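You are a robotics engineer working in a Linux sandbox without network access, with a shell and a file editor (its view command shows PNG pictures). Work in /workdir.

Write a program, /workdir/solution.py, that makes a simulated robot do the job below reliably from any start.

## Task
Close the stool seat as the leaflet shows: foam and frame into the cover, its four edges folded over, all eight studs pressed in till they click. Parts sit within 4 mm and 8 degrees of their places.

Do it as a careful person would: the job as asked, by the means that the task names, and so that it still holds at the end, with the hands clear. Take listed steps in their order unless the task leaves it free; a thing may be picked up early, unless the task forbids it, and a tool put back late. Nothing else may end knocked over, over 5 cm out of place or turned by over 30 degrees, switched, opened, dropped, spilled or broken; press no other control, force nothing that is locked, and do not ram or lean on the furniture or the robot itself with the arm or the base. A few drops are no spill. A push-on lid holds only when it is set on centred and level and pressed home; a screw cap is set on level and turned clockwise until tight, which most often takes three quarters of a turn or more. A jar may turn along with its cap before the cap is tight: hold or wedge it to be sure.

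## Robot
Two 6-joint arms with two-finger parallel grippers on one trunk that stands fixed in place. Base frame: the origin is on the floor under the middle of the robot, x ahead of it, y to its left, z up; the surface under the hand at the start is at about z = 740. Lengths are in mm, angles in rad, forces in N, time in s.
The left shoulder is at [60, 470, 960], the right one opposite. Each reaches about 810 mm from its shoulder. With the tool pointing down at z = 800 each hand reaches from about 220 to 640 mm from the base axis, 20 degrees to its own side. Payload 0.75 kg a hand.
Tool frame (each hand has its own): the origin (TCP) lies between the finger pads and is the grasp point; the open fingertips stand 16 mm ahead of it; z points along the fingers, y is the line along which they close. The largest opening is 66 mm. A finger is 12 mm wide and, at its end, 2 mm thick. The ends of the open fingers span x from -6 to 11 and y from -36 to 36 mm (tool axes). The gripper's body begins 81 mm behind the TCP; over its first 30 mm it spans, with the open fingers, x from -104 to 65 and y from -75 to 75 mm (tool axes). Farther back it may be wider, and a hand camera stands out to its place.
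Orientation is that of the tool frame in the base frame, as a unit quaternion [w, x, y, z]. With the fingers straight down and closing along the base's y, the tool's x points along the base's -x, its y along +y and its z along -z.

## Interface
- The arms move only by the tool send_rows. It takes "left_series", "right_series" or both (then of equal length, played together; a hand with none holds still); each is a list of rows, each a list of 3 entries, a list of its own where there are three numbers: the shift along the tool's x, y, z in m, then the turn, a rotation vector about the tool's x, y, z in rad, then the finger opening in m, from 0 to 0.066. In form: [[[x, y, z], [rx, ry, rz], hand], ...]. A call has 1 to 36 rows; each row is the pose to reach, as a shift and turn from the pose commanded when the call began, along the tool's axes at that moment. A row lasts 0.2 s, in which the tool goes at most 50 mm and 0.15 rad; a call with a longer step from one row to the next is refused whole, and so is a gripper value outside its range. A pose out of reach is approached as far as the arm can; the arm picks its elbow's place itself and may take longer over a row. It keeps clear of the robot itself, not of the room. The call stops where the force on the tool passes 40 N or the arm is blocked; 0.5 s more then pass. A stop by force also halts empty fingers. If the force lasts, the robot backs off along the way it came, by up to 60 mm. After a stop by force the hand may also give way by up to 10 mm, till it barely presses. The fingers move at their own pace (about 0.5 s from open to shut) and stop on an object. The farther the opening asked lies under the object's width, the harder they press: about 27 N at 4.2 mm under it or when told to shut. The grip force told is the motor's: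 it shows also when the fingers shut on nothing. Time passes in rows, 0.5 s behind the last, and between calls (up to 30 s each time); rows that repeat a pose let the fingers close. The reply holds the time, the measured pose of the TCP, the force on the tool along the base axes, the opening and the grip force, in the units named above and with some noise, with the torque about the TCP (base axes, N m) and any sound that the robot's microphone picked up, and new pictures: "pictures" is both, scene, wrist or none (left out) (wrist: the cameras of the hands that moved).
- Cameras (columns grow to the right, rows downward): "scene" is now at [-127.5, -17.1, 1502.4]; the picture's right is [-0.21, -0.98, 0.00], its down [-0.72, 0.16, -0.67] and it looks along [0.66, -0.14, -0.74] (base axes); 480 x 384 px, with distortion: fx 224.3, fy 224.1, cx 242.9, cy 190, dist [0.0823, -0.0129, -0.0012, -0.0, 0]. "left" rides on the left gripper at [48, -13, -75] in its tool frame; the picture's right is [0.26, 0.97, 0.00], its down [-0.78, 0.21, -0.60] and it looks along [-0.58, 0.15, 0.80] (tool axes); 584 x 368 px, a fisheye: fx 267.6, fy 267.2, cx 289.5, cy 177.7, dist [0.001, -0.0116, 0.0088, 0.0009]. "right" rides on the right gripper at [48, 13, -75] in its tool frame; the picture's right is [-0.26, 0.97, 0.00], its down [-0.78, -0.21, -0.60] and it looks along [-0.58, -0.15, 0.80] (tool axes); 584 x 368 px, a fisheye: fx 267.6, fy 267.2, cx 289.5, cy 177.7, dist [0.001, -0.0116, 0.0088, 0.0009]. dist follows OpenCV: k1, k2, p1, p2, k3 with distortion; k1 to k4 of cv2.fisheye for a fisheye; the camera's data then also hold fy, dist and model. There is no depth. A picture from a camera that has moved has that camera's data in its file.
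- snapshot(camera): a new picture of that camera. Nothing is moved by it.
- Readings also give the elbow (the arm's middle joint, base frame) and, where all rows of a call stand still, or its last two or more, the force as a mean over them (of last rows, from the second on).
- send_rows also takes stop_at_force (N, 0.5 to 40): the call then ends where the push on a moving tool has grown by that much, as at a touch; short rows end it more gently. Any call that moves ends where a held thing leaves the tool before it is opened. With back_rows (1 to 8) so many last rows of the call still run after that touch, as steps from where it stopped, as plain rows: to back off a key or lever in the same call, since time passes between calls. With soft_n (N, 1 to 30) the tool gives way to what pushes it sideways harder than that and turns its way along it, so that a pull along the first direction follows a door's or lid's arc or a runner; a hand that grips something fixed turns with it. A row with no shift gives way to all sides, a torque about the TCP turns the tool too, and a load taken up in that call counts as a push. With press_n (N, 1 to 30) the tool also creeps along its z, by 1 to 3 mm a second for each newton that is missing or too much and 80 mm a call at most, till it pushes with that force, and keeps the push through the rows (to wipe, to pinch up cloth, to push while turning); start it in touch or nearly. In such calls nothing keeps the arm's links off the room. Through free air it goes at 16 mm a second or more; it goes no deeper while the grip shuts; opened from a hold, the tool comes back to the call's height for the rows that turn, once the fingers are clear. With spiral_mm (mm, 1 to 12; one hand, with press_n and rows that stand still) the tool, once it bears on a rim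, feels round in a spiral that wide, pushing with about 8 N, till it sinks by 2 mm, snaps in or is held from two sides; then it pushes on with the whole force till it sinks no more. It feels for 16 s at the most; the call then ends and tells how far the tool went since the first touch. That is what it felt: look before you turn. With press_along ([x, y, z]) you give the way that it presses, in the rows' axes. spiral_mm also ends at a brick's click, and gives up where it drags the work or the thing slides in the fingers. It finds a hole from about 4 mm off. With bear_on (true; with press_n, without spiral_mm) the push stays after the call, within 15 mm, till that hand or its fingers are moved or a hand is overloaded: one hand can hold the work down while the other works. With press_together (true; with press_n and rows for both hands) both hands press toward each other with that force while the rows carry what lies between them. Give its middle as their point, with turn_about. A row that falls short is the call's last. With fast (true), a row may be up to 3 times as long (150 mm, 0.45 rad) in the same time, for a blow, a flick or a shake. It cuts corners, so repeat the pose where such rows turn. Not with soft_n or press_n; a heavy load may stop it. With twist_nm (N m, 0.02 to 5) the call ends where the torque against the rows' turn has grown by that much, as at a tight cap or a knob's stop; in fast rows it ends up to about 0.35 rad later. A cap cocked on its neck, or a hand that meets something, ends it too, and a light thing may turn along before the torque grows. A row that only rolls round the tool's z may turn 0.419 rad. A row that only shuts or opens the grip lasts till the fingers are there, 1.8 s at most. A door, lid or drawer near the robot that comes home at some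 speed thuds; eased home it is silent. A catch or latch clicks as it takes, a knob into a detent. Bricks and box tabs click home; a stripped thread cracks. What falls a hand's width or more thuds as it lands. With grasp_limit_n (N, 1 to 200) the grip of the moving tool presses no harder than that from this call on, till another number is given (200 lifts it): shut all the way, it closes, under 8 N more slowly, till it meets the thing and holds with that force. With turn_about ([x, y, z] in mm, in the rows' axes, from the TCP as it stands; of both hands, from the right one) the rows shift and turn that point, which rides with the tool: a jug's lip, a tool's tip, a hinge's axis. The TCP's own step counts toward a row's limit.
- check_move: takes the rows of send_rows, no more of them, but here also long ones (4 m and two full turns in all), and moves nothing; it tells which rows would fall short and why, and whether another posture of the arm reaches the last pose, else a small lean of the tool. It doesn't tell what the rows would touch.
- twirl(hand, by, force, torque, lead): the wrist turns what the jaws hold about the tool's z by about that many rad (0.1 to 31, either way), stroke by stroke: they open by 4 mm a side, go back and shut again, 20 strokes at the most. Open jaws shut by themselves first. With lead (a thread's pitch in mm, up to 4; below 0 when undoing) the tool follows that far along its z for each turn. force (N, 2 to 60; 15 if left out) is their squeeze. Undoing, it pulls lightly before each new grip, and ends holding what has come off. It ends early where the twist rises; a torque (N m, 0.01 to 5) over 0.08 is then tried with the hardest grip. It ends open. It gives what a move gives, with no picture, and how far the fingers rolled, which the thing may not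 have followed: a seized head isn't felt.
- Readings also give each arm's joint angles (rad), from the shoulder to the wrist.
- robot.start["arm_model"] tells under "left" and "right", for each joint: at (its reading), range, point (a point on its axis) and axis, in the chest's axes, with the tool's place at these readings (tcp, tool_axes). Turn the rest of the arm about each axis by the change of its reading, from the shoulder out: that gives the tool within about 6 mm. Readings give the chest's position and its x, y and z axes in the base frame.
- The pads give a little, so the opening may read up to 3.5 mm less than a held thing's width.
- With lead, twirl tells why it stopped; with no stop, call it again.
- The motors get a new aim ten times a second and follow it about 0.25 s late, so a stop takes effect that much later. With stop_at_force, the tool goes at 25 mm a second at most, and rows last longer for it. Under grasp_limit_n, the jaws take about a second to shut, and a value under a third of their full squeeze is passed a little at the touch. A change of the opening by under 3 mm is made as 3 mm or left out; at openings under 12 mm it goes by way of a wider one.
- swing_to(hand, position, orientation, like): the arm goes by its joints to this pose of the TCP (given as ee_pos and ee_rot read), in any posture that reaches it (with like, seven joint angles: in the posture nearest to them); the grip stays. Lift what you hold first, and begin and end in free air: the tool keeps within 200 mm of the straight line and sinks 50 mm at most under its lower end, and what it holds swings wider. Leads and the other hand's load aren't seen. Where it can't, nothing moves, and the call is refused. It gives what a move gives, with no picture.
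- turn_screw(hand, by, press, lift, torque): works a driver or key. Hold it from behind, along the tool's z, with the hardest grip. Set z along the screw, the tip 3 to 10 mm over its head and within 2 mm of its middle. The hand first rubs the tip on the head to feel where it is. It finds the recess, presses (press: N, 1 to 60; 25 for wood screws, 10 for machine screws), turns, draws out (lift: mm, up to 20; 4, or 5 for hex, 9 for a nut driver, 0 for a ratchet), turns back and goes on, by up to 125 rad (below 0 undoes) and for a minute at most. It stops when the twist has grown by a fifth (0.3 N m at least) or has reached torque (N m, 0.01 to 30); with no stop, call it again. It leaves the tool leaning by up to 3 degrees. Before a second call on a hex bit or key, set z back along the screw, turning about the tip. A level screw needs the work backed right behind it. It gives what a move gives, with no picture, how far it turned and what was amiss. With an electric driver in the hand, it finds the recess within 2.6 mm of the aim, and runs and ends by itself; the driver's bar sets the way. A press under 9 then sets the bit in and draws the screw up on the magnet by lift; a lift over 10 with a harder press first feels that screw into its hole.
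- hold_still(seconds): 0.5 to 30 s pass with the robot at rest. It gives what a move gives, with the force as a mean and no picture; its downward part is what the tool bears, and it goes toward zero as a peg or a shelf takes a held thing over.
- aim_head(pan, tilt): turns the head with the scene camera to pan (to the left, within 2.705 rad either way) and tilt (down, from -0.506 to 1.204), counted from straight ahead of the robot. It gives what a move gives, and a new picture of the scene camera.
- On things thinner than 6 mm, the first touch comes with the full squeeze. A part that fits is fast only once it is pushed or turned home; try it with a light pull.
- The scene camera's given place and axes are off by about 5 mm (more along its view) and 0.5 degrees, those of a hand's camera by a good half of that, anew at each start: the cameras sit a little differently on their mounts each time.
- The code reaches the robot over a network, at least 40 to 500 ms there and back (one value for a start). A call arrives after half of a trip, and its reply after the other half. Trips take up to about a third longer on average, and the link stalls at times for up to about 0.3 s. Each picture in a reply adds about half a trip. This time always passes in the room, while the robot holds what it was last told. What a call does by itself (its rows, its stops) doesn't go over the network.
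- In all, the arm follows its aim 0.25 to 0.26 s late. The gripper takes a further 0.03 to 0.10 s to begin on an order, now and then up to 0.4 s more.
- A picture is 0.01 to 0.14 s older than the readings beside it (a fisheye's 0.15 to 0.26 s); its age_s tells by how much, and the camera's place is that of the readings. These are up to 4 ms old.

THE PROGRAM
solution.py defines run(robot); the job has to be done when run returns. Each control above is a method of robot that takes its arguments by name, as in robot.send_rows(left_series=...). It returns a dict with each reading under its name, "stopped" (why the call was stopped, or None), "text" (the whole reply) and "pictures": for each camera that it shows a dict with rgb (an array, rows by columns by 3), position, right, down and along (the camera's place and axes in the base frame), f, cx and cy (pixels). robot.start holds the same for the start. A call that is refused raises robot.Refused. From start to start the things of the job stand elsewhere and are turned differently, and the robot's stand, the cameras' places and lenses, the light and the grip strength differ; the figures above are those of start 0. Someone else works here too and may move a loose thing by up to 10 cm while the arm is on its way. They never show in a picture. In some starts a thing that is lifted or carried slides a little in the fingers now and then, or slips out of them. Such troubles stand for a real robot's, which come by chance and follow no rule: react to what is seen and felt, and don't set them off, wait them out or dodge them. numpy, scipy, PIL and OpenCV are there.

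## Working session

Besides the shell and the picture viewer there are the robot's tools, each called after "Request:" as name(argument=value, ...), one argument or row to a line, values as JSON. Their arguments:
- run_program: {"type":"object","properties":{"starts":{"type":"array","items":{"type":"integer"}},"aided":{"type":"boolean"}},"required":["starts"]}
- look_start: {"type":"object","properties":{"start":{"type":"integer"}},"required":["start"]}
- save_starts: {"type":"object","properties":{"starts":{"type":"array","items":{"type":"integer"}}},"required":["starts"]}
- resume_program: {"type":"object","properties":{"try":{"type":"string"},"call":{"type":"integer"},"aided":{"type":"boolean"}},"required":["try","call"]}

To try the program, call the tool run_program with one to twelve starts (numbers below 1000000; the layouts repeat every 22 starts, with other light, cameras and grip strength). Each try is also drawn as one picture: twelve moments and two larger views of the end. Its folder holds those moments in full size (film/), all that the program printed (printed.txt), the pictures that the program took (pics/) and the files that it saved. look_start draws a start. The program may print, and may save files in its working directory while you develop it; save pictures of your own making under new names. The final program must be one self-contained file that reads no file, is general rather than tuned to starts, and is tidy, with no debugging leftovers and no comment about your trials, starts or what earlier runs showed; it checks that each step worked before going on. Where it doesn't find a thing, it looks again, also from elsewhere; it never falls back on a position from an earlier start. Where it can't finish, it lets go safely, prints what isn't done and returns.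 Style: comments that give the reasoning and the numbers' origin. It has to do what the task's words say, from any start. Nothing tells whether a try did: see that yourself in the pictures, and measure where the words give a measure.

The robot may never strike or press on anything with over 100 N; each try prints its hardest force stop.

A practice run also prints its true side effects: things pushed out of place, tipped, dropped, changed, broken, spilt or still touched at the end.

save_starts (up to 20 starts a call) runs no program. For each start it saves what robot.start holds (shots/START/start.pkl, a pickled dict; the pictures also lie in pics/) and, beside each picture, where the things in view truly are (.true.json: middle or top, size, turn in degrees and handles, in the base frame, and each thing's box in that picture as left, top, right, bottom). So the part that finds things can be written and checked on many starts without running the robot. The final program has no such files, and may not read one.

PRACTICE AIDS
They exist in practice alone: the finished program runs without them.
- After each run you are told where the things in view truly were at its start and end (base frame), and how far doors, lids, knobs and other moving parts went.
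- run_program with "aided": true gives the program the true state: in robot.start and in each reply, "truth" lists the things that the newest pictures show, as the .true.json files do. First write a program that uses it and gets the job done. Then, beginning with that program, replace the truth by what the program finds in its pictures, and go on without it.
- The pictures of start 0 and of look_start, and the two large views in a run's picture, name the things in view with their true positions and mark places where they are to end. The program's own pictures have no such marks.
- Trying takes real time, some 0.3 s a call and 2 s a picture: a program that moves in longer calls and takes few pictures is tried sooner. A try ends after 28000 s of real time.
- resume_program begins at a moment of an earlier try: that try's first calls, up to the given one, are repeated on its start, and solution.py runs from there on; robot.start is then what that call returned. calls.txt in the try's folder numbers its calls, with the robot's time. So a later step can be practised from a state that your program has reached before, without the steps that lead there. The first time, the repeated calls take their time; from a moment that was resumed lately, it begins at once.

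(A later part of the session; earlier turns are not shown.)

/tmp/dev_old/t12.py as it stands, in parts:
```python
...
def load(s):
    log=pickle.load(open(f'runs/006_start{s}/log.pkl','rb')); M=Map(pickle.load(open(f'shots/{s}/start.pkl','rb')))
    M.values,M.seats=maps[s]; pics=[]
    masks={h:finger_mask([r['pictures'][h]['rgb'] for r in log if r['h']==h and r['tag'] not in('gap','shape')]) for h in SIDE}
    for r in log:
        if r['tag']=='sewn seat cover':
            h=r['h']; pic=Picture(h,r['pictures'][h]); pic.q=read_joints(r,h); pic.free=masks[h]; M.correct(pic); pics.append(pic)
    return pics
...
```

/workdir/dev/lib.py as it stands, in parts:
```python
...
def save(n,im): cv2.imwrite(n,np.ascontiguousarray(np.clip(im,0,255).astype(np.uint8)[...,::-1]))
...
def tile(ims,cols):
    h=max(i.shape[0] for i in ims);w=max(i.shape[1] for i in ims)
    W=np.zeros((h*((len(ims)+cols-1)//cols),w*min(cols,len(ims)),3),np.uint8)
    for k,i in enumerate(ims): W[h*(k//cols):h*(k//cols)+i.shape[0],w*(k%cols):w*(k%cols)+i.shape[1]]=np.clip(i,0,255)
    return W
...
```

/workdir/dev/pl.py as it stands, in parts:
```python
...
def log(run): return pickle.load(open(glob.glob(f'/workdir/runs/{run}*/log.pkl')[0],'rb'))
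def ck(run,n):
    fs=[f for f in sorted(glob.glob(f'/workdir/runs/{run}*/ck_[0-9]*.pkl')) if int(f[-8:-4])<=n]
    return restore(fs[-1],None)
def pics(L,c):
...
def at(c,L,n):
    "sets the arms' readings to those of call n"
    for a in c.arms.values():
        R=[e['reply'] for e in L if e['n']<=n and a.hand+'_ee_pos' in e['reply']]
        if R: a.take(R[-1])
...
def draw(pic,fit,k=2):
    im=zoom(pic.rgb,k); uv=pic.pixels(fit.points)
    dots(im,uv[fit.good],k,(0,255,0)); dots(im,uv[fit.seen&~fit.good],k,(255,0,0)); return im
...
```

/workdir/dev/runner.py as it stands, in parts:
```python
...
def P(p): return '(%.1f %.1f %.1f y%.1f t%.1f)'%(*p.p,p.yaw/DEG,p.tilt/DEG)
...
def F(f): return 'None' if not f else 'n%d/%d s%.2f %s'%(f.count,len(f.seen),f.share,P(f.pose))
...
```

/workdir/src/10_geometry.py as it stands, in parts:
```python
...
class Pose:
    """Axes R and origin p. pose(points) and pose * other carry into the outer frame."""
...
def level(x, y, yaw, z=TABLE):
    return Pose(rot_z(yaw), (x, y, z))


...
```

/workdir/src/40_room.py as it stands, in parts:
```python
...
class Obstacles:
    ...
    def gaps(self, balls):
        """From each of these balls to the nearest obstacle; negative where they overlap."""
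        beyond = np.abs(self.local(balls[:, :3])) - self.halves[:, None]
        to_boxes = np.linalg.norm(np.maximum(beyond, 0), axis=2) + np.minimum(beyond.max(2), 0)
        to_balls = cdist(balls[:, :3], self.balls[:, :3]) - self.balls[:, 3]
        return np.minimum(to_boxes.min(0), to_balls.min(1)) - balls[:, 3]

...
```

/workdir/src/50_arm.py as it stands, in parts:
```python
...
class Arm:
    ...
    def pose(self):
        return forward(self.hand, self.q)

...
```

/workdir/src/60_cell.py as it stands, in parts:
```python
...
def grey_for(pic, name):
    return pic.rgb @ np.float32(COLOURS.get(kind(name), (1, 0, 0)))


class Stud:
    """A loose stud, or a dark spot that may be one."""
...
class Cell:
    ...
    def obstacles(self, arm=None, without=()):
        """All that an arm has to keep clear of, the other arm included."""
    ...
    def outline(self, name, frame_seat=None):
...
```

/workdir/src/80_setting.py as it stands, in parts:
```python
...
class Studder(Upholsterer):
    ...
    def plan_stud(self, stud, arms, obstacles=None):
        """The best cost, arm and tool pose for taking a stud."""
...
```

```bash
cd /workdir; cut -c1-230 runs/049_start3/trace.txt | grep -v "grip ->.* 66 6" | head -110
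```

```text
 295 checkpoint 0295
 295 set_stud
 295   take_stud
 295     grip -> left 36 35.5 at [345.92 113.14 855.68] F[-0.7  1.5 -7. ]
 297         sight -> block left n65/72 s1.00 (550.1 298.6 740.9 y90.1 t0.3)
 297       note_studs -> 5 known; (617 213 764 t1 p9)
 297     see_stud -> stud(616.9 213.2 764.3 y164.8 t0.5) sure=True pin=9T(613 215 754 t0)
 300         sight -> block left n55/72 s1.00 (550.3 298.8 741.4 y90.1 t0.4)
 300       note_studs -> 5 known; (617 213 765 t1 p9)
 300     see_stud -> stud(617.2 213.3 764.6 y164.8 t0.5) sure=True pin=9T(613 215 754 t0)
 303     grip -> left 0 18.5 at [620.86 213.34 761.69] F[-10.4   6.4   3.3]
 305   see_held -> held[ 3.47  0.1  12.64] lean 30.2 world(602.5 208.2 852.1 y15.0 t0.6) tip[602.5  207.95 831.15]T(599 210 842 t0)
 305   plan_setting -> [2, -0.433378455076679]
 307   see_held -> held[ 3.41  0.04 12.89] lean 30.3 world(500.3 30.0 867.7 y-24.7 t0.3) tip[500.41  30.04 846.73]T(497 31 859 t1)
 307     sight -> cover n84/408 s0.94 (384.7 -16.3 742.5 y77.0 t0.2)T(383 -15 764 y-103 t0)
 307   see_eyelet -> [498.96  30.22 810.34]
 314   see_held -> held[ 3.15  0.21 13.36] lean 29.7 world(500.1 30.3 838.4 y-24.9 t0.6) tip[500.33  30.33 817.4 ]T(497 32 830 t1)
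 314     sight -> cover n85/408 s0.70 (384.9 -15.3 742.9 y76.8 t0.6)T(383 -15 764 y-103 t0)
 314   see_eyelet -> [499.25  30.74 810.08]
 316   grip -> left 36 36.4 at [500.93  30.2  816.72] F[ 3.6 -3.7  3.9]
 318     sight -> cover n93/408 s0.68 (389.7 -23.8 734.4 y77.1 t1.6)T(383 -15 764 y-103 t0)
 318       sight -> block right n21/72 s1.00 (548.0 -361.5 741.7 y89.9 t0.2)
 318     note_studs -> 6 known; (585 -11 762 t0 p0) (501 31 815 t176 p0)
 318   TROUBLE in see_seated a stud is not in its hole
 318 recover
 322   locate -> cover(386.6 -15.8 740.3 y77.0 t0.0)T(383 -15 764 y-103 t0)
 322 checkpoint 0322
 322 set_stud
 322   take_stud
 322   TROUBLE in take_stud no grip takes a stud
 322 recover
 325   locate -> cover(386.6 -15.8 740.3 y77.0 t0.0)T(383 -15 764 y-103 t0)
 325 checkpoint 0325
 325 set_stud
 325   take_stud
 326     grip -> right 36 35.7 at [ 324.1  -440.64  996.4 ] F[2.1 0.1 0.7]
 328         sight -> block right n40/72 s1.00 (547.8 -361.5 738.7 y90.1 t0.2)
 328       note_studs -> 6 known; (622 -356 760 t1 p5)
 328     see_stud -> stud(622.2 -356.1 760.4 y142.8 t0.7) sure=True pin=5T(621 -356 754 t0)
 333         sight -> block right n38/72 s1.00 (548.1 -361.7 738.6 y90.0 t0.2)
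 333       note_studs -> 6 known; (623 -356 760 t0 p7)
 333     see_stud -> stud(623.1 -356.3 759.8 y142.8 t0.1) sure=True pin=7T(621 -356 754 t0)
 336     grip -> right 0 18.5 at [ 625.84 -356.94  757.15] F[-5.3 -0.2  4. ]
 338   see_held -> held[ 3.29  0.25 12.02] lean 25.7 world(612.4 -348.4 848.6 y-30.1 t0.7) tip[ 612.1  -348.39  827.64]T(610 -348 843 t0)
 338   plan_setting -> [7, 1.6147943432937257]
 340   see_held -> held[ 3.12  0.27 12.52] lean 25.0 world(417.8 -142.9 864.4 y92.4 t0.8) tip[ 417.91 -142.71  843.45]T(417 -143 858 t1)
 340     sight -> cover n146/408 s0.76 (382.2 -15.5 740.0 y77.1 t0.3)T(383 -15 764 y-103 t0)
 340   see_eyelet -> [ 411.82 -141.49  807.94]
 342   see_held -> held[ 3.24  0.27 12.13] lean 25.0 world(411.5 -142.0 835.5 y92.6 t0.2) tip[ 411.44 -142.08  814.49]T(411 -142 829 t0)
 342     sight -> cover n88/408 s0.78 (382.3 -15.1 740.0 y77.2 t0.2)T(383 -15 764 y-103 t0)
 342   see_eyelet -> [ 411.78 -141.23  808.15]
 344   grip -> right 36 35.5 at [ 411.46 -137.97  814.99] F[ 0.9 -0.1  0.3]
 346     sight -> cover n146/408 s0.67 (382.8 -15.7 740.2 y77.0 t0.2)T(383 -15 764 y-103 t0)
 346   see_seated -> [ 413.01 -140.49  820.33]T(412 -140 807 t0)
 346 checkpoint 0346
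 346 set_stud
 346   take_stud
 346     grip -> left 36 36.4 at [326.78 440.72 994.71] F[ 5.5  0.2 -0.6]
 348       note_studs -> 5 known; (694 217 765 t0 p14)
 348     see_stud -> stud(694.4 216.9 764.9 y132.2 t0.2) sure=True pin=14T(689 220 754 t0)
 355       note_studs -> 5 known; (694 217 765 t0 p14)
 355     see_stud -> stud(693.6 217.4 765.3 y132.2 t0.3) sure=True pin=14T(689 220 754 t0)
 359     grip -> left 0 18.5 at [697.04 214.82 763.89] F[-0.2  0.3  2.6]
 361   see_held -> held[ 3.99  0.06 12.29] lean 35.6 world(682.4 229.7 854.9 y-44.7 t0.2) tip[682.41 229.76 833.89]T(678 232 843 t0)
 361   plan_setting -> [2, -0.0900686266793167]
 364   see_held -> held[ 4.1   0.06 12.52] lean 35.9 world(497.3 28.6 862.0 y-5.1 t0.7) tip[497.07  28.54 840.96]T(494 29 853 t0) T(497 32 807 t0)
 364     sight -> cover NoneT(383 -15 764 y-103 t0)
 364   TROUBLE in see_eyelet the cover is not where it was
 364 recover
 368   locate -> cover(386.5 -15.8 740.3 y77.0 t0.0)T(383 -15 764 y-103 t0)
 368 checkpoint 0368
 368 set_stud
 369   see_held -> held[ 3.95  0.16 12.93] lean 35.8 world(327.1 439.6 996.3 y-0.1 t35.6) tip[314.84 439.34 979.24]T(318 440 990 t35)
 369   plan_setting -> [2, -0.26056011117262956]
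 371   see_held -> held[ 4.29  0.04 12.11] lean 35.9 world(498.7 30.0 863.2 y-15.0 t0.4) tip[498.62  30.08 842.19]T(496 31 854 t1) T(497 32 807 t0)
 371     sight -> cover NoneT(383 -15 764 y-103 t0)
 371   TROUBLE in see_eyelet the cover is not where it was
 371 recover
 375   locate -> cover(386.5 -15.8 740.3 y77.0 t0.0)T(383 -15 764 y-103 t0)
 375 checkpoint 0375
 375 set_stud
 376   see_held -> held[ 4.03  0.14 12.72] lean 35.8 world(326.7 440.1 998.6 y-0.1 t35.9) tip[314.38 439.94 981.58]T(317 440 992 t35)
 376   plan_setting -> [2, -0.26056583097924424]
 378   see_held -> held[ 4.18  0.07 12.32] lean 36.0 world(500.4 30.1 861.1 y-14.6 t0.6) tip[500.2   30.22 840.08]T(498 31 852 t1) T(497 32 807 t0)
 378     sight -> cover NoneT(383 -15 764 y-103 t0)
 378   TROUBLE in see_eyelet the cover is not where it was
 378 recover
 382   locate -> cover(386.5 -15.8 740.3 y77.0 t0.0)T(383 -15 764 y-103 t0)
 382 checkpoint 0382
 382 set_stud
 383   see_held -> held[ 4.07  0.16 12.6 ] lean 35.9 world(325.8 440.9 998.6 y-0.2 t35.6) tip[313.59 440.73 981.55]T(317 441 992 t35)
 383   plan_setting -> [2, -0.26057643498092664]
 385   see_held -> held[ 4.23  0.1  12.18] lean 36.1 world(500.1 30.1 860.8 y-14.8 t0.7) tip[499.85  30.28 839.79]T(497 31 852 t1) T(497 32 807 t0)
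 385     sight -> cover NoneT(383 -15 764 y-103 t0)
 385   TROUBLE in see_eyelet the cover is not where it was
 385 recover
 389   locate -> cover(386.5 -15.8 740.3 y77.0 t0.0)T(383 -15 764 y-103 t0)
 389 checkpoint 0389
 389 set_stud
 390   see_held -> held[ 4.22  0.12 12.25] lean 35.9 world(325.5 439.6 999.2 y-0.0 t35.7) tip[313.26 439.33 982.13]T(316 440 993 t35)
 390   plan_setting -> [2, -0.260601386269265]
 392   see_held -> held[ 4.39  0.05 11.79] lean 36.0 world(500.4 30.8 861.1 y-14.8 t0.6) tip[500.26  30.92 840.11]T(498 32 852 t1) T(497 32 807 t0)
 392     sight -> cover NoneT(383 -15 764 y-103 t0)
 392   TROUBLE in see_eyelet the cover is not where it was
 392 recover
 396   locate -> cover(386.5 -15.8 740.3 y77.0 t0.0)T(383 -15 764 y-103 t0)
 396 checkpoint 0396
 396 set_stud
 397   see_held -> held[ 4.21  0.12 12.23] lean 35.9 world(325.7 438.7 998.7 y-0.3 t35.8) tip[313.46 438.58 981.66]T(317 439 992 t35)
 397   plan_setting -> [2, -0.2605678973941664]
```

```bash
cd /workdir/dev; cat > t1.py <<'E'
from pl import *
L=log('049'); c=ck('049',295); P_=pics(L,c); ims=[]
for n in (318,364,346,340):
    at(c,L,n); cov=level(384.5,-15.5,77*DEG,742) if n not in (346,340) else level(382.3,-15.3,77.1*DEG); c.things['cover']=cov
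    p=P_[n]; o=c.outline('cover')
    fit=Fit(p,grey_for(p,'cover'),o,cov,(5,3,2,2),2,.3); print(n,F(fit),fit.surprise)
    ims.append(draw(p,fit,1.5))
save('/workdir/view/a.png',tile(ims,2))
E
python3 t1.py
```

```text
318 n88/408 s0.64 (385.3 -15.2 742.4 y76.7 t0.5) 3.7472438792037743
364 n41/408 s0.60 (382.7 -16.9 743.5 y77.0 t0.5) 7.972668245442251
346 n146/408 s0.67 (382.8 -15.7 740.2 y77.0 t0.2) 1.1440910801277968
340 n147/408 s0.73 (382.2 -15.5 740.0 y77.1 t0.3) 1.3078476054377268
```

View /workdir/view/a.png

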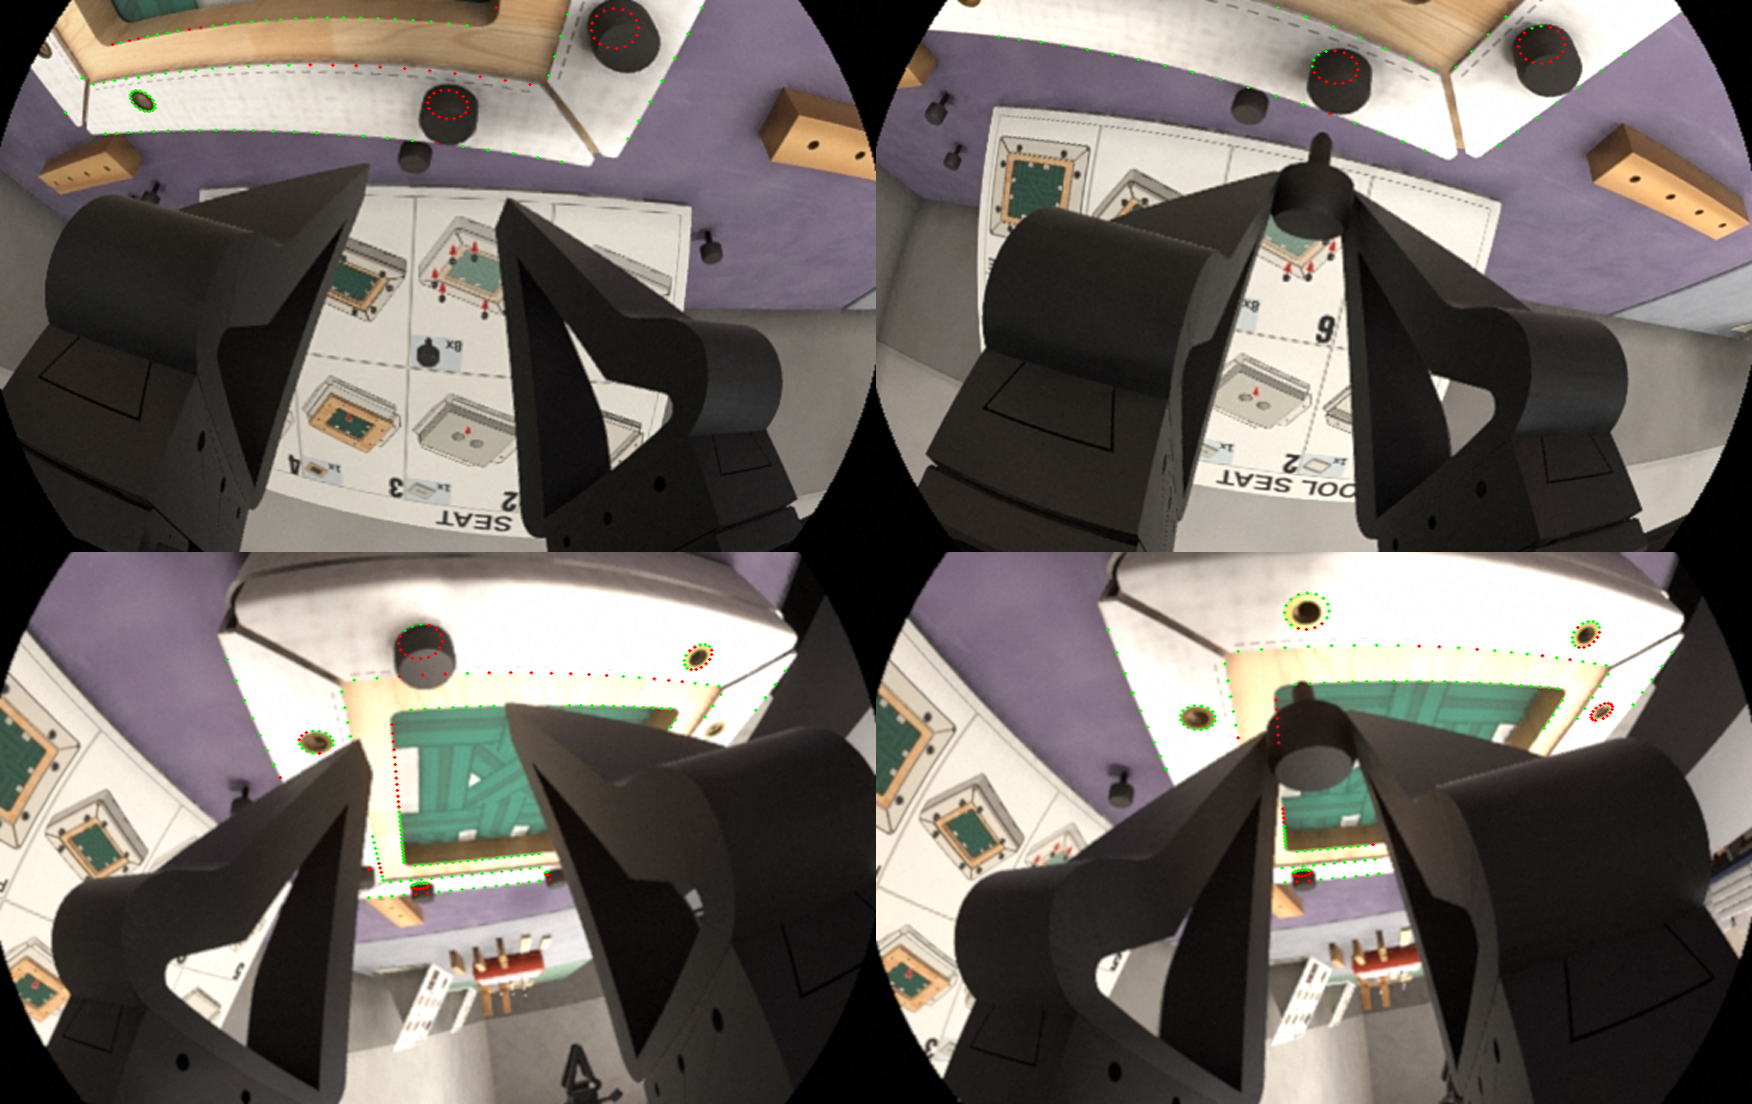

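```bash
cd /workdir; ls shots | head -30; ls shots/3 shots/3/pics; ls dev/*.pkl /tmp/dev_old 2>/dev/null | head -60; python3 - <<'E'
import json,glob
d=json.load(open(glob.glob('/workdir/shots/3/pics/*scene*.true.json')[0])); print(json.dumps(d)[:1500])
E
```

```text
0
1
10
11
12
13
14
15
16
17
18
19
2
3
4
5
6
7
8
9
shots/3:
pics
start.pkl

shots/3/pics:
000_left.json
000_left.png
000_left.true.json
000_right.json
000_right.png
000_right.true.json
000_scene.json
000_scene.png
000_scene.true.json
/tmp/dev_old:
cal.pkl
core.py
fit.py
helpers.py
jl.py
maps.pkl
summ.py
t1.py
t10.py
t11.py
t12.py
t13.py
t14.py
t15.py
t16.py
t17.py
t18.py
t19.py
t2.py
t20.py
t21.py
t22.py
t23.py
t24.py
t25.py
t26.py
t27.py
t28.py
t29.py
t3.py
t30.py
t31.py
t32.py
t33.py
t34.py
t4.py
t5.py
t6.py
t7.py
t8.py
t9.py
{"time_s": 0.0, "things": [{"name": "sewn seat cover", "centre": [394.0, -57.0, 764.0], "size": [284.0, 254.0, 49.0], "yaw": -101.0, "tilt": 0, "foot_top_z": [740.0, 789.0], "box": [188, 145, 269, 206]}, {"name": "cored foam cushion", "centre": [360.0, 262.0, 760.0], "size": [270.0, 240.0, 40.0], "yaw": -4.0, "tilt": 0, "foot_top_z": [740.0, 780.0], "box": [99, 159, 181, 234]}, {"name": "webbed stool frame", "centre": [344.0, -415.0, 750.0], "size": [272.0, 242.0, 20.0], "yaw": -2.0, "tilt": 0, "foot_top_z": [740.0, 760.0], "box": [284, 143, 368, 207]}, {"name": "seat stud", "centre": [689.0, 220.0, 754.0], "size": [20.0, 20.0, 28.0], "yaw": -39.0, "tilt": 0, "foot_top_z": [740.0, 768.0], "box": [156, 127, 162, 133]}, {"name": "seat stud", "centre": [613.0, 215.0, 754.0], "size": [20.0, 20.0, 28.0], "yaw": -160.0, "tilt": 0, "foot_top_z": [740.0, 768.0], "box": [157, 139, 163, 145]}, {"name": "seat stud", "centre": [614.0, 292.0, 754.0], "size": [20.0, 20.0, 28.0], "yaw": -133.0, "tilt":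 0, "foot_top_z": [740.0, 768.0], "box": [137, 141, 143, 147]}, {"name": "seat stud", "centre": [554.0, 158.0, 754.0], "size": [20.0, 20.0, 28.0], "yaw": -42.0, "tilt": 0, "foot_top_z": [740.0, 768.0], "box": [171, 148, 176, 154]}, {"name": "seat stud", "centre": [692.0, -342.0, 754.0], "size": [20.0, 20.0, 28.0], "yaw": 0.0, "tilt": 0, "foot_top_z": [740.0, 768.0], "box": [280, 112, 285, 119]}, {"name": "seat stud", "centre": [621.0, -356.0, 754.0], "size": [20.0, 20.0, 28.0], "yaw": -108.0, 
```

```bash
cd /workdir/dev; cat > lay.py <<'E'
from pl import *
def layout(s):
    th=[]
    for f in glob.glob(f'/workdir/shots/{s}/pics/*.true.json'):
        for t in json.load(open(f))['things']:
            if not any(t['name']==u['name'] and np.allclose(t['centre'],u['centre'],atol=2) for u in th): th.append(t)
    return th
if __name__=='__main__':
  for s in range(20):
    th=layout(s)
    g=lambda n:[t for t in th if t['name']==n]
    print(s,'cov',g('sewn seat cover')[0]['centre'][:2],g('sewn seat cover')[0]['yaw'],'leaf',[(t['centre'][:2],t['yaw']) for t in g('leaflet')],'blk',[(t['centre'][:2],t['yaw']) for t in g('stud block')])
    print('   ',' '.join('(%d %d %d%s)'%(*t['centre'],' t%d'%t['tilt'] if t['tilt'] else '') for t in g('seat stud')))
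E
python3 lay.py
```

```text
0 cov [382.0, -153.0] -88.0 leaf [] blk []
    (641 48 754) (533 244 754 t180) (635 194 754) (711 295 754) (688 -388 754) (622 -252 754) (735 -474 754) (643 -310 754)
1 cov [418.0, -10.0] -86.0 leaf [] blk [([596.0, -360.0], -90.0), ([596.0, 300.0], -90.0)]
    (640 139 754) (564 260 754) (698 -532 754) (580 -196 754) (713 -410 754)
2 cov [402.0, -26.0] -97.0 leaf [] blk [([546.0, 300.0], -90.0), ([546.0, -360.0], -90.0)]
    (585 94 754) (533 174 754) (641 206 754) (609 -174 754) (739 -346 754) (597 -220 754) (485 -509 754)
3 cov [394.0, -57.0] -101.0 leaf [] blk [([546.0, -360.0], -90.0)]
    (689 220 754) (613 215 754) (614 292 754) (554 158 754) (692 -342 754) (621 -356 754) (606 -290 754)
4 cov [393.0, -56.0] -82.0 leaf [] blk [([546.0, -360.0], -90.0)]
    (710 252 754) (672 202 754) (745 297 754) (472 -290 754) (616 -396 754) (580 -234 754)
5 cov [395.0, -44.0] -87.0 leaf [] blk [([546.0, -360.0], -90.0), ([564.0, 286.0], -85.0)]
    (546 142 754) (419 413 754) (616 126 754) (505 193 754 t180) (612 -363 754) (603 -203 754) (691 -310 754)
6 cov [378.0, -67.0] -91.0 leaf [] blk [([545.0, -429.0], -78.0), ([546.0, 250.0], -90.0)]
    (555 129 754) (728 268 754) (605 276 754) (571 -146 754) (604 -395 754 t180) (580 -302 754) (625 -399 754)
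7 cov [376.0, 13.0] -95.0 leaf [] blk [([556.0, -370.0], -87.0), ([546.0, 300.0], -90.0)]
    (598 219 754) (614 283 754) (643 -380 754) (594 -175 754) (424 -225 754) (617 -333 754 t180)
8 cov [461.0, -52.0] -89.0 leaf [] blk [([577.0, -386.0], -97.0)]
    (721 304 754) (533 -395 750 t90) (750 -403 754) (643 -177 754) (639 -414 754)
9 cov [395.0, -94.0] -93.0 leaf [] blk [([596.0, 250.0], -90.0), ([596.0, -410.0], -90.0)]
    (601 9 754) (572 327 762 t3) (725 311 754) (654 384 754) (637 -47 754) (658 -346 754) (584 -280 754)
10 cov [376.0, -21.0] -87.0 leaf [([747.0, 10.0], -91.0)] blk [([546.0, 300.0], -90.0), ([546.0, -360.0], -90.0)]
    (651 337 754) (493 167 754) (637 295 754) (658 -322 754) (579 -133 754) (611 -210 754)
11 cov [378.0, -65.0] -92.0 leaf [([691.0, -75.0], -92.0)] blk [([596.0, -410.0], -90.0)]
    (738 324 754) (675 -368 754) (695 -549 754) (749 -329 754) (637 -559 754)
12 cov [420.0, -38.0] 101.0 leaf [] blk [([596.0, -410.0], -90.0)]
    (615 387 754) (659 -471 754) (713 -420 754) (774 -322 754) (646 -411 754)
13 cov [364.0, 16.0] -90.0 leaf [] blk [([546.0, -360.0], -90.0), ([546.0, 300.0], -90.0)]
    (676 377 754) (557 160 754) (682 250 754) (629 -308 754) (670 -375 754) (444 -503 754) (555 -214 754)
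14 cov [389.0, -16.0] -84.0 leaf [] blk [([546.0, -360.0], -90.0), ([546.0, 300.0], -90.0)]
    (588 136 754) (610 261 754) (505 -201 754) (699 -370 754)
15 cov [376.0, -30.0] -94.0 leaf [([748.0, -98.0], -85.0)] blk [([546.0, -360.0], -90.0)]
    (593 389 754) (671 228 754) (726 245 754) (519 317 762 t1) (592 -22 754) (699 -440 754) (599 -124 754)
16 cov [376.0, -111.0] -96.0 leaf [] blk [([596.0, -410.0], -90.0)]
    (786 -364 754) (648 -202 754) (736 -414 754)
17 cov [393.0, -86.0] -93.0 leaf [] blk [([596.0, -410.0], -90.0)]
    (596 -39 754) (532 281 754 t180) (594 -541 754) (749 -305 754) (681 -281 754) (579 -253 754)
18 cov [371.0, -11.0] -95.0 leaf [] blk [([546.0, -360.0], -90.0)]
    (421 183 754) (673 202 754) (495 190 754) (612 186 754) (519 -237 754) (709 -472 754) (652 -375 754) (645 -454 754)
19 cov [394.0, -64.0] -92.0 leaf [] blk [([596.0, -360.0], -90.0)]
    (719 290 754) (594 190 754) (595 210 754 t180) (778 -376 754) (594 -143 754) (695 -337 754) (572 -187 754)
```

```bash
cd /workdir/dev; cat > t1.py <<'E'
from pl import *
import time
c=ck('049',295); print({n:P(p) for n,p in c.things.items()}, c.wall)
c.studs=[]; c.filled=set(); del c.things['block left'],c.things['block right']
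def chart(cov):
    c.things['cover']=cov; print(P(cov)); ys=range(300,-341,-40); print('    ',*['%5d'%y for y in ys])
    for x in range(660,519,-20):
        row=[]
        for y in ys:
            s=Stud(Pose(p=(x,y,761)),True)
            if c.obstacles().gaps(np.r_[s.pose.p+4*UP,10][None])[0]<3: row.append('    x'); continue
            cost,arm,tool=c.plan_stud(s,c.arms.values())
            row.append('    -' if arm is None else '%s%4.1f'%(arm.hand[0],cost))
        print(x,'',*row)
t=time.time()
chart(level(364,0,90*DEG)); chart(level(380,0,78*DEG)); chart(level(364,-100,90*DEG)); print(time.time()-t)
E
python3 t1.py
```

```text
{'cover': '(386.9 -14.7 739.8 y77.1 t0.5)', 'leaflet': '(640.8 -23.0 739.9 y-4.5 t0.0)', 'block left': '(551.4 296.1 742.2 y89.8 t0.1)', 'block right': '(547.0 -361.1 740.1 y90.0 t0.5)'} -622.0
(364.0 0.0 740.0 y90.0 t0.0)
       300   260   220   180   140   100    60    20   -20   -60  -100  -140  -180  -220  -260  -300  -340
660  l 0.6 l 0.5 l 0.6     x     x     x     x     x     x     x     x     x     x     x r 0.7 r 0.6 r 0.6
640  l 0.6 l 0.6 l 0.5 l 0.6 l 0.7 l 1.1 l 2.2     -     x     x     x     x     x     x r 0.6 r 0.6 r 0.6
620  l 0.6 l 0.6 l 0.6 l 0.6 l 0.6 l 0.7 l 1.1 l 2.8 r 2.9 r 1.1 r 0.8 r 0.7 r 0.7 r 0.7 r 0.6 r 0.6 r 0.6
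600  l 0.7 l 0.6 l 0.6 l 0.6 l 0.6 l 0.6 l 0.8 l 1.3 r 1.3 r 0.8 r 0.6 r 0.6 r 0.6 r 0.6 r 0.6 r 0.7 r 0.7
580  l 0.7 l 0.7 l 0.6 l 0.6 l 0.6 l 0.6 l 0.7 l 1.2 r 1.2 r 0.7 r 0.6 r 0.6 r 0.6 r 0.6 r 0.7 r 0.7 r 0.7
560  l 0.7 l 0.7 l 0.7 l 0.6 l 0.7 l 0.9 l 1.2 l 2.5 r 2.5 r 1.2 r 0.9 r 0.7 r 0.6 r 0.7 r 0.7 r 0.7 r 0.8
540  l 0.8 l 0.7 l 0.7 l 0.7 l 0.8 l 1.3 l 1.7     -     - r 1.7 r 1.3 r 0.8 r 0.7 r 0.7 r 0.7 r 0.8 r 0.8
520  l 0.8 l 0.8 l 0.8 l 0.7 l 1.0 l 3.8 l10.0     -     - r10.0 r 3.8 r 1.0 r 0.7 r 0.8 r 0.8 r 0.8 r 0.8
(380.0 0.0 740.0 y78.0 t0.0)
       300   260   220   180   140   100    60    20   -20   -60  -100  -140  -180  -220  -260  -300  -340
660  l 0.6 l 0.5 l 0.6     x     x     x     x     x     x     x     x     x     x     x r 0.7 r 0.6 r 0.6
640  l 0.6 l 0.6 l 0.5 l 0.6 l 0.7 l 1.2 l 3.3     -     x     x     x     x     x     x r 0.6 r 0.6 r 0.6
620  l 0.6 l 0.6 l 0.6 l 0.6 l 0.6 l 0.8 l 1.8     - r 2.9 r 1.1 r 0.8 r 0.7 r 0.7 r 0.7 r 0.6 r 0.6 r 0.6
600  l 0.7 l 0.6 l 0.6 l 0.6 l 0.6 l 1.1 l 2.8     - r 1.5 r 0.8 r 0.6 r 0.6 r 0.6 r 0.6 r 0.6 r 0.7 r 0.7
580  l 0.7 l 0.7 l 0.6 l 0.6 l 0.6 l 1.4     -     - r 1.6 r 0.7 r 0.6 r 0.6 r 0.6 r 0.7 r 0.7 r 0.7 r 0.7
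560  l 0.7 l 0.7 l 0.7 l 0.6 l 0.6 l 2.0     -     -     - r 1.2 r 0.7 r 0.6 r 0.6 r 0.7 r 0.7 r 0.7 r 0.8
540  l 0.8 l 0.7 l 0.7 l 0.7 l 0.7     x     -     -     - r 3.0 r 1.0 r 0.8 r 0.7 r 0.7 r 0.7 r 0.8 r 0.8
520  l 0.8 l 0.8 l 0.8 l 0.7 l 0.7     x     x     x     -     - r 1.6 r 1.0 r 0.7 r 0.8 r 0.8 r 0.8 r 0.8
(364.0 -100.0 740.0 y90.0 t0.0)
       300   260   220   180   140   100    60    20   -20   -60  -100  -140  -180  -220  -260  -300  -340
660  l 0.6 l 0.5 l 0.6     x     x     x     x     x     x     x     x     x     x     x r 0.7 r 0.6 r 0.6
640  l 0.6 l 0.6 l 0.5 l 0.6 l 0.7 l 1.1 l 2.1     -     x     x     x     x     x     x r 0.6 r 0.6 r 0.6
620  l 0.6 l 0.6 l 0.6 l 0.6 l 0.6 l 0.7 l 1.1 l 2.8 r 2.9 r 1.1 r 0.8 r 0.7 r 0.7 r 0.7 r 0.6 r 0.6 r 0.6
600  l 0.7 l 0.6 l 0.6 l 0.6 l 0.6 l 0.6 l 0.8 l 1.2 r 1.3 r 0.8 r 0.6 r 0.6 r 0.6 r 0.7 r 0.6 r 0.7 r 0.7
580  l 0.7 l 0.7 l 0.6 l 0.6 l 0.6 l 0.6 l 0.6 l 1.1 r 1.2 r 0.7 r 0.6 r 0.6 r 0.6 r 0.7 r 0.7 r 0.7 r 0.7
560  l 0.7 l 0.7 l 0.7 l 0.6 l 0.6 l 0.6 l 0.7 l 2.0 r 2.5 r 1.2 r 0.9 r 0.8 r 0.8 r 0.8 r 0.7 r 0.7 r 0.8
540  l 0.8 l 0.7 l 0.7 l 0.7 l 0.6 l 0.6 l 0.6 l 1.8     - r 1.7 r 1.3 r 1.1 r 1.1 r 0.9 r 0.8 r 0.8 r 0.8
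520  l 0.8 l 0.8 l 0.7 l 0.7 l 0.7 l 0.6 l 0.6     -     - r10.0 r 9.3 r 2.6 r 1.8 r 1.3 r 0.8 r 0.8 r 0.8
26.129408359527588
```

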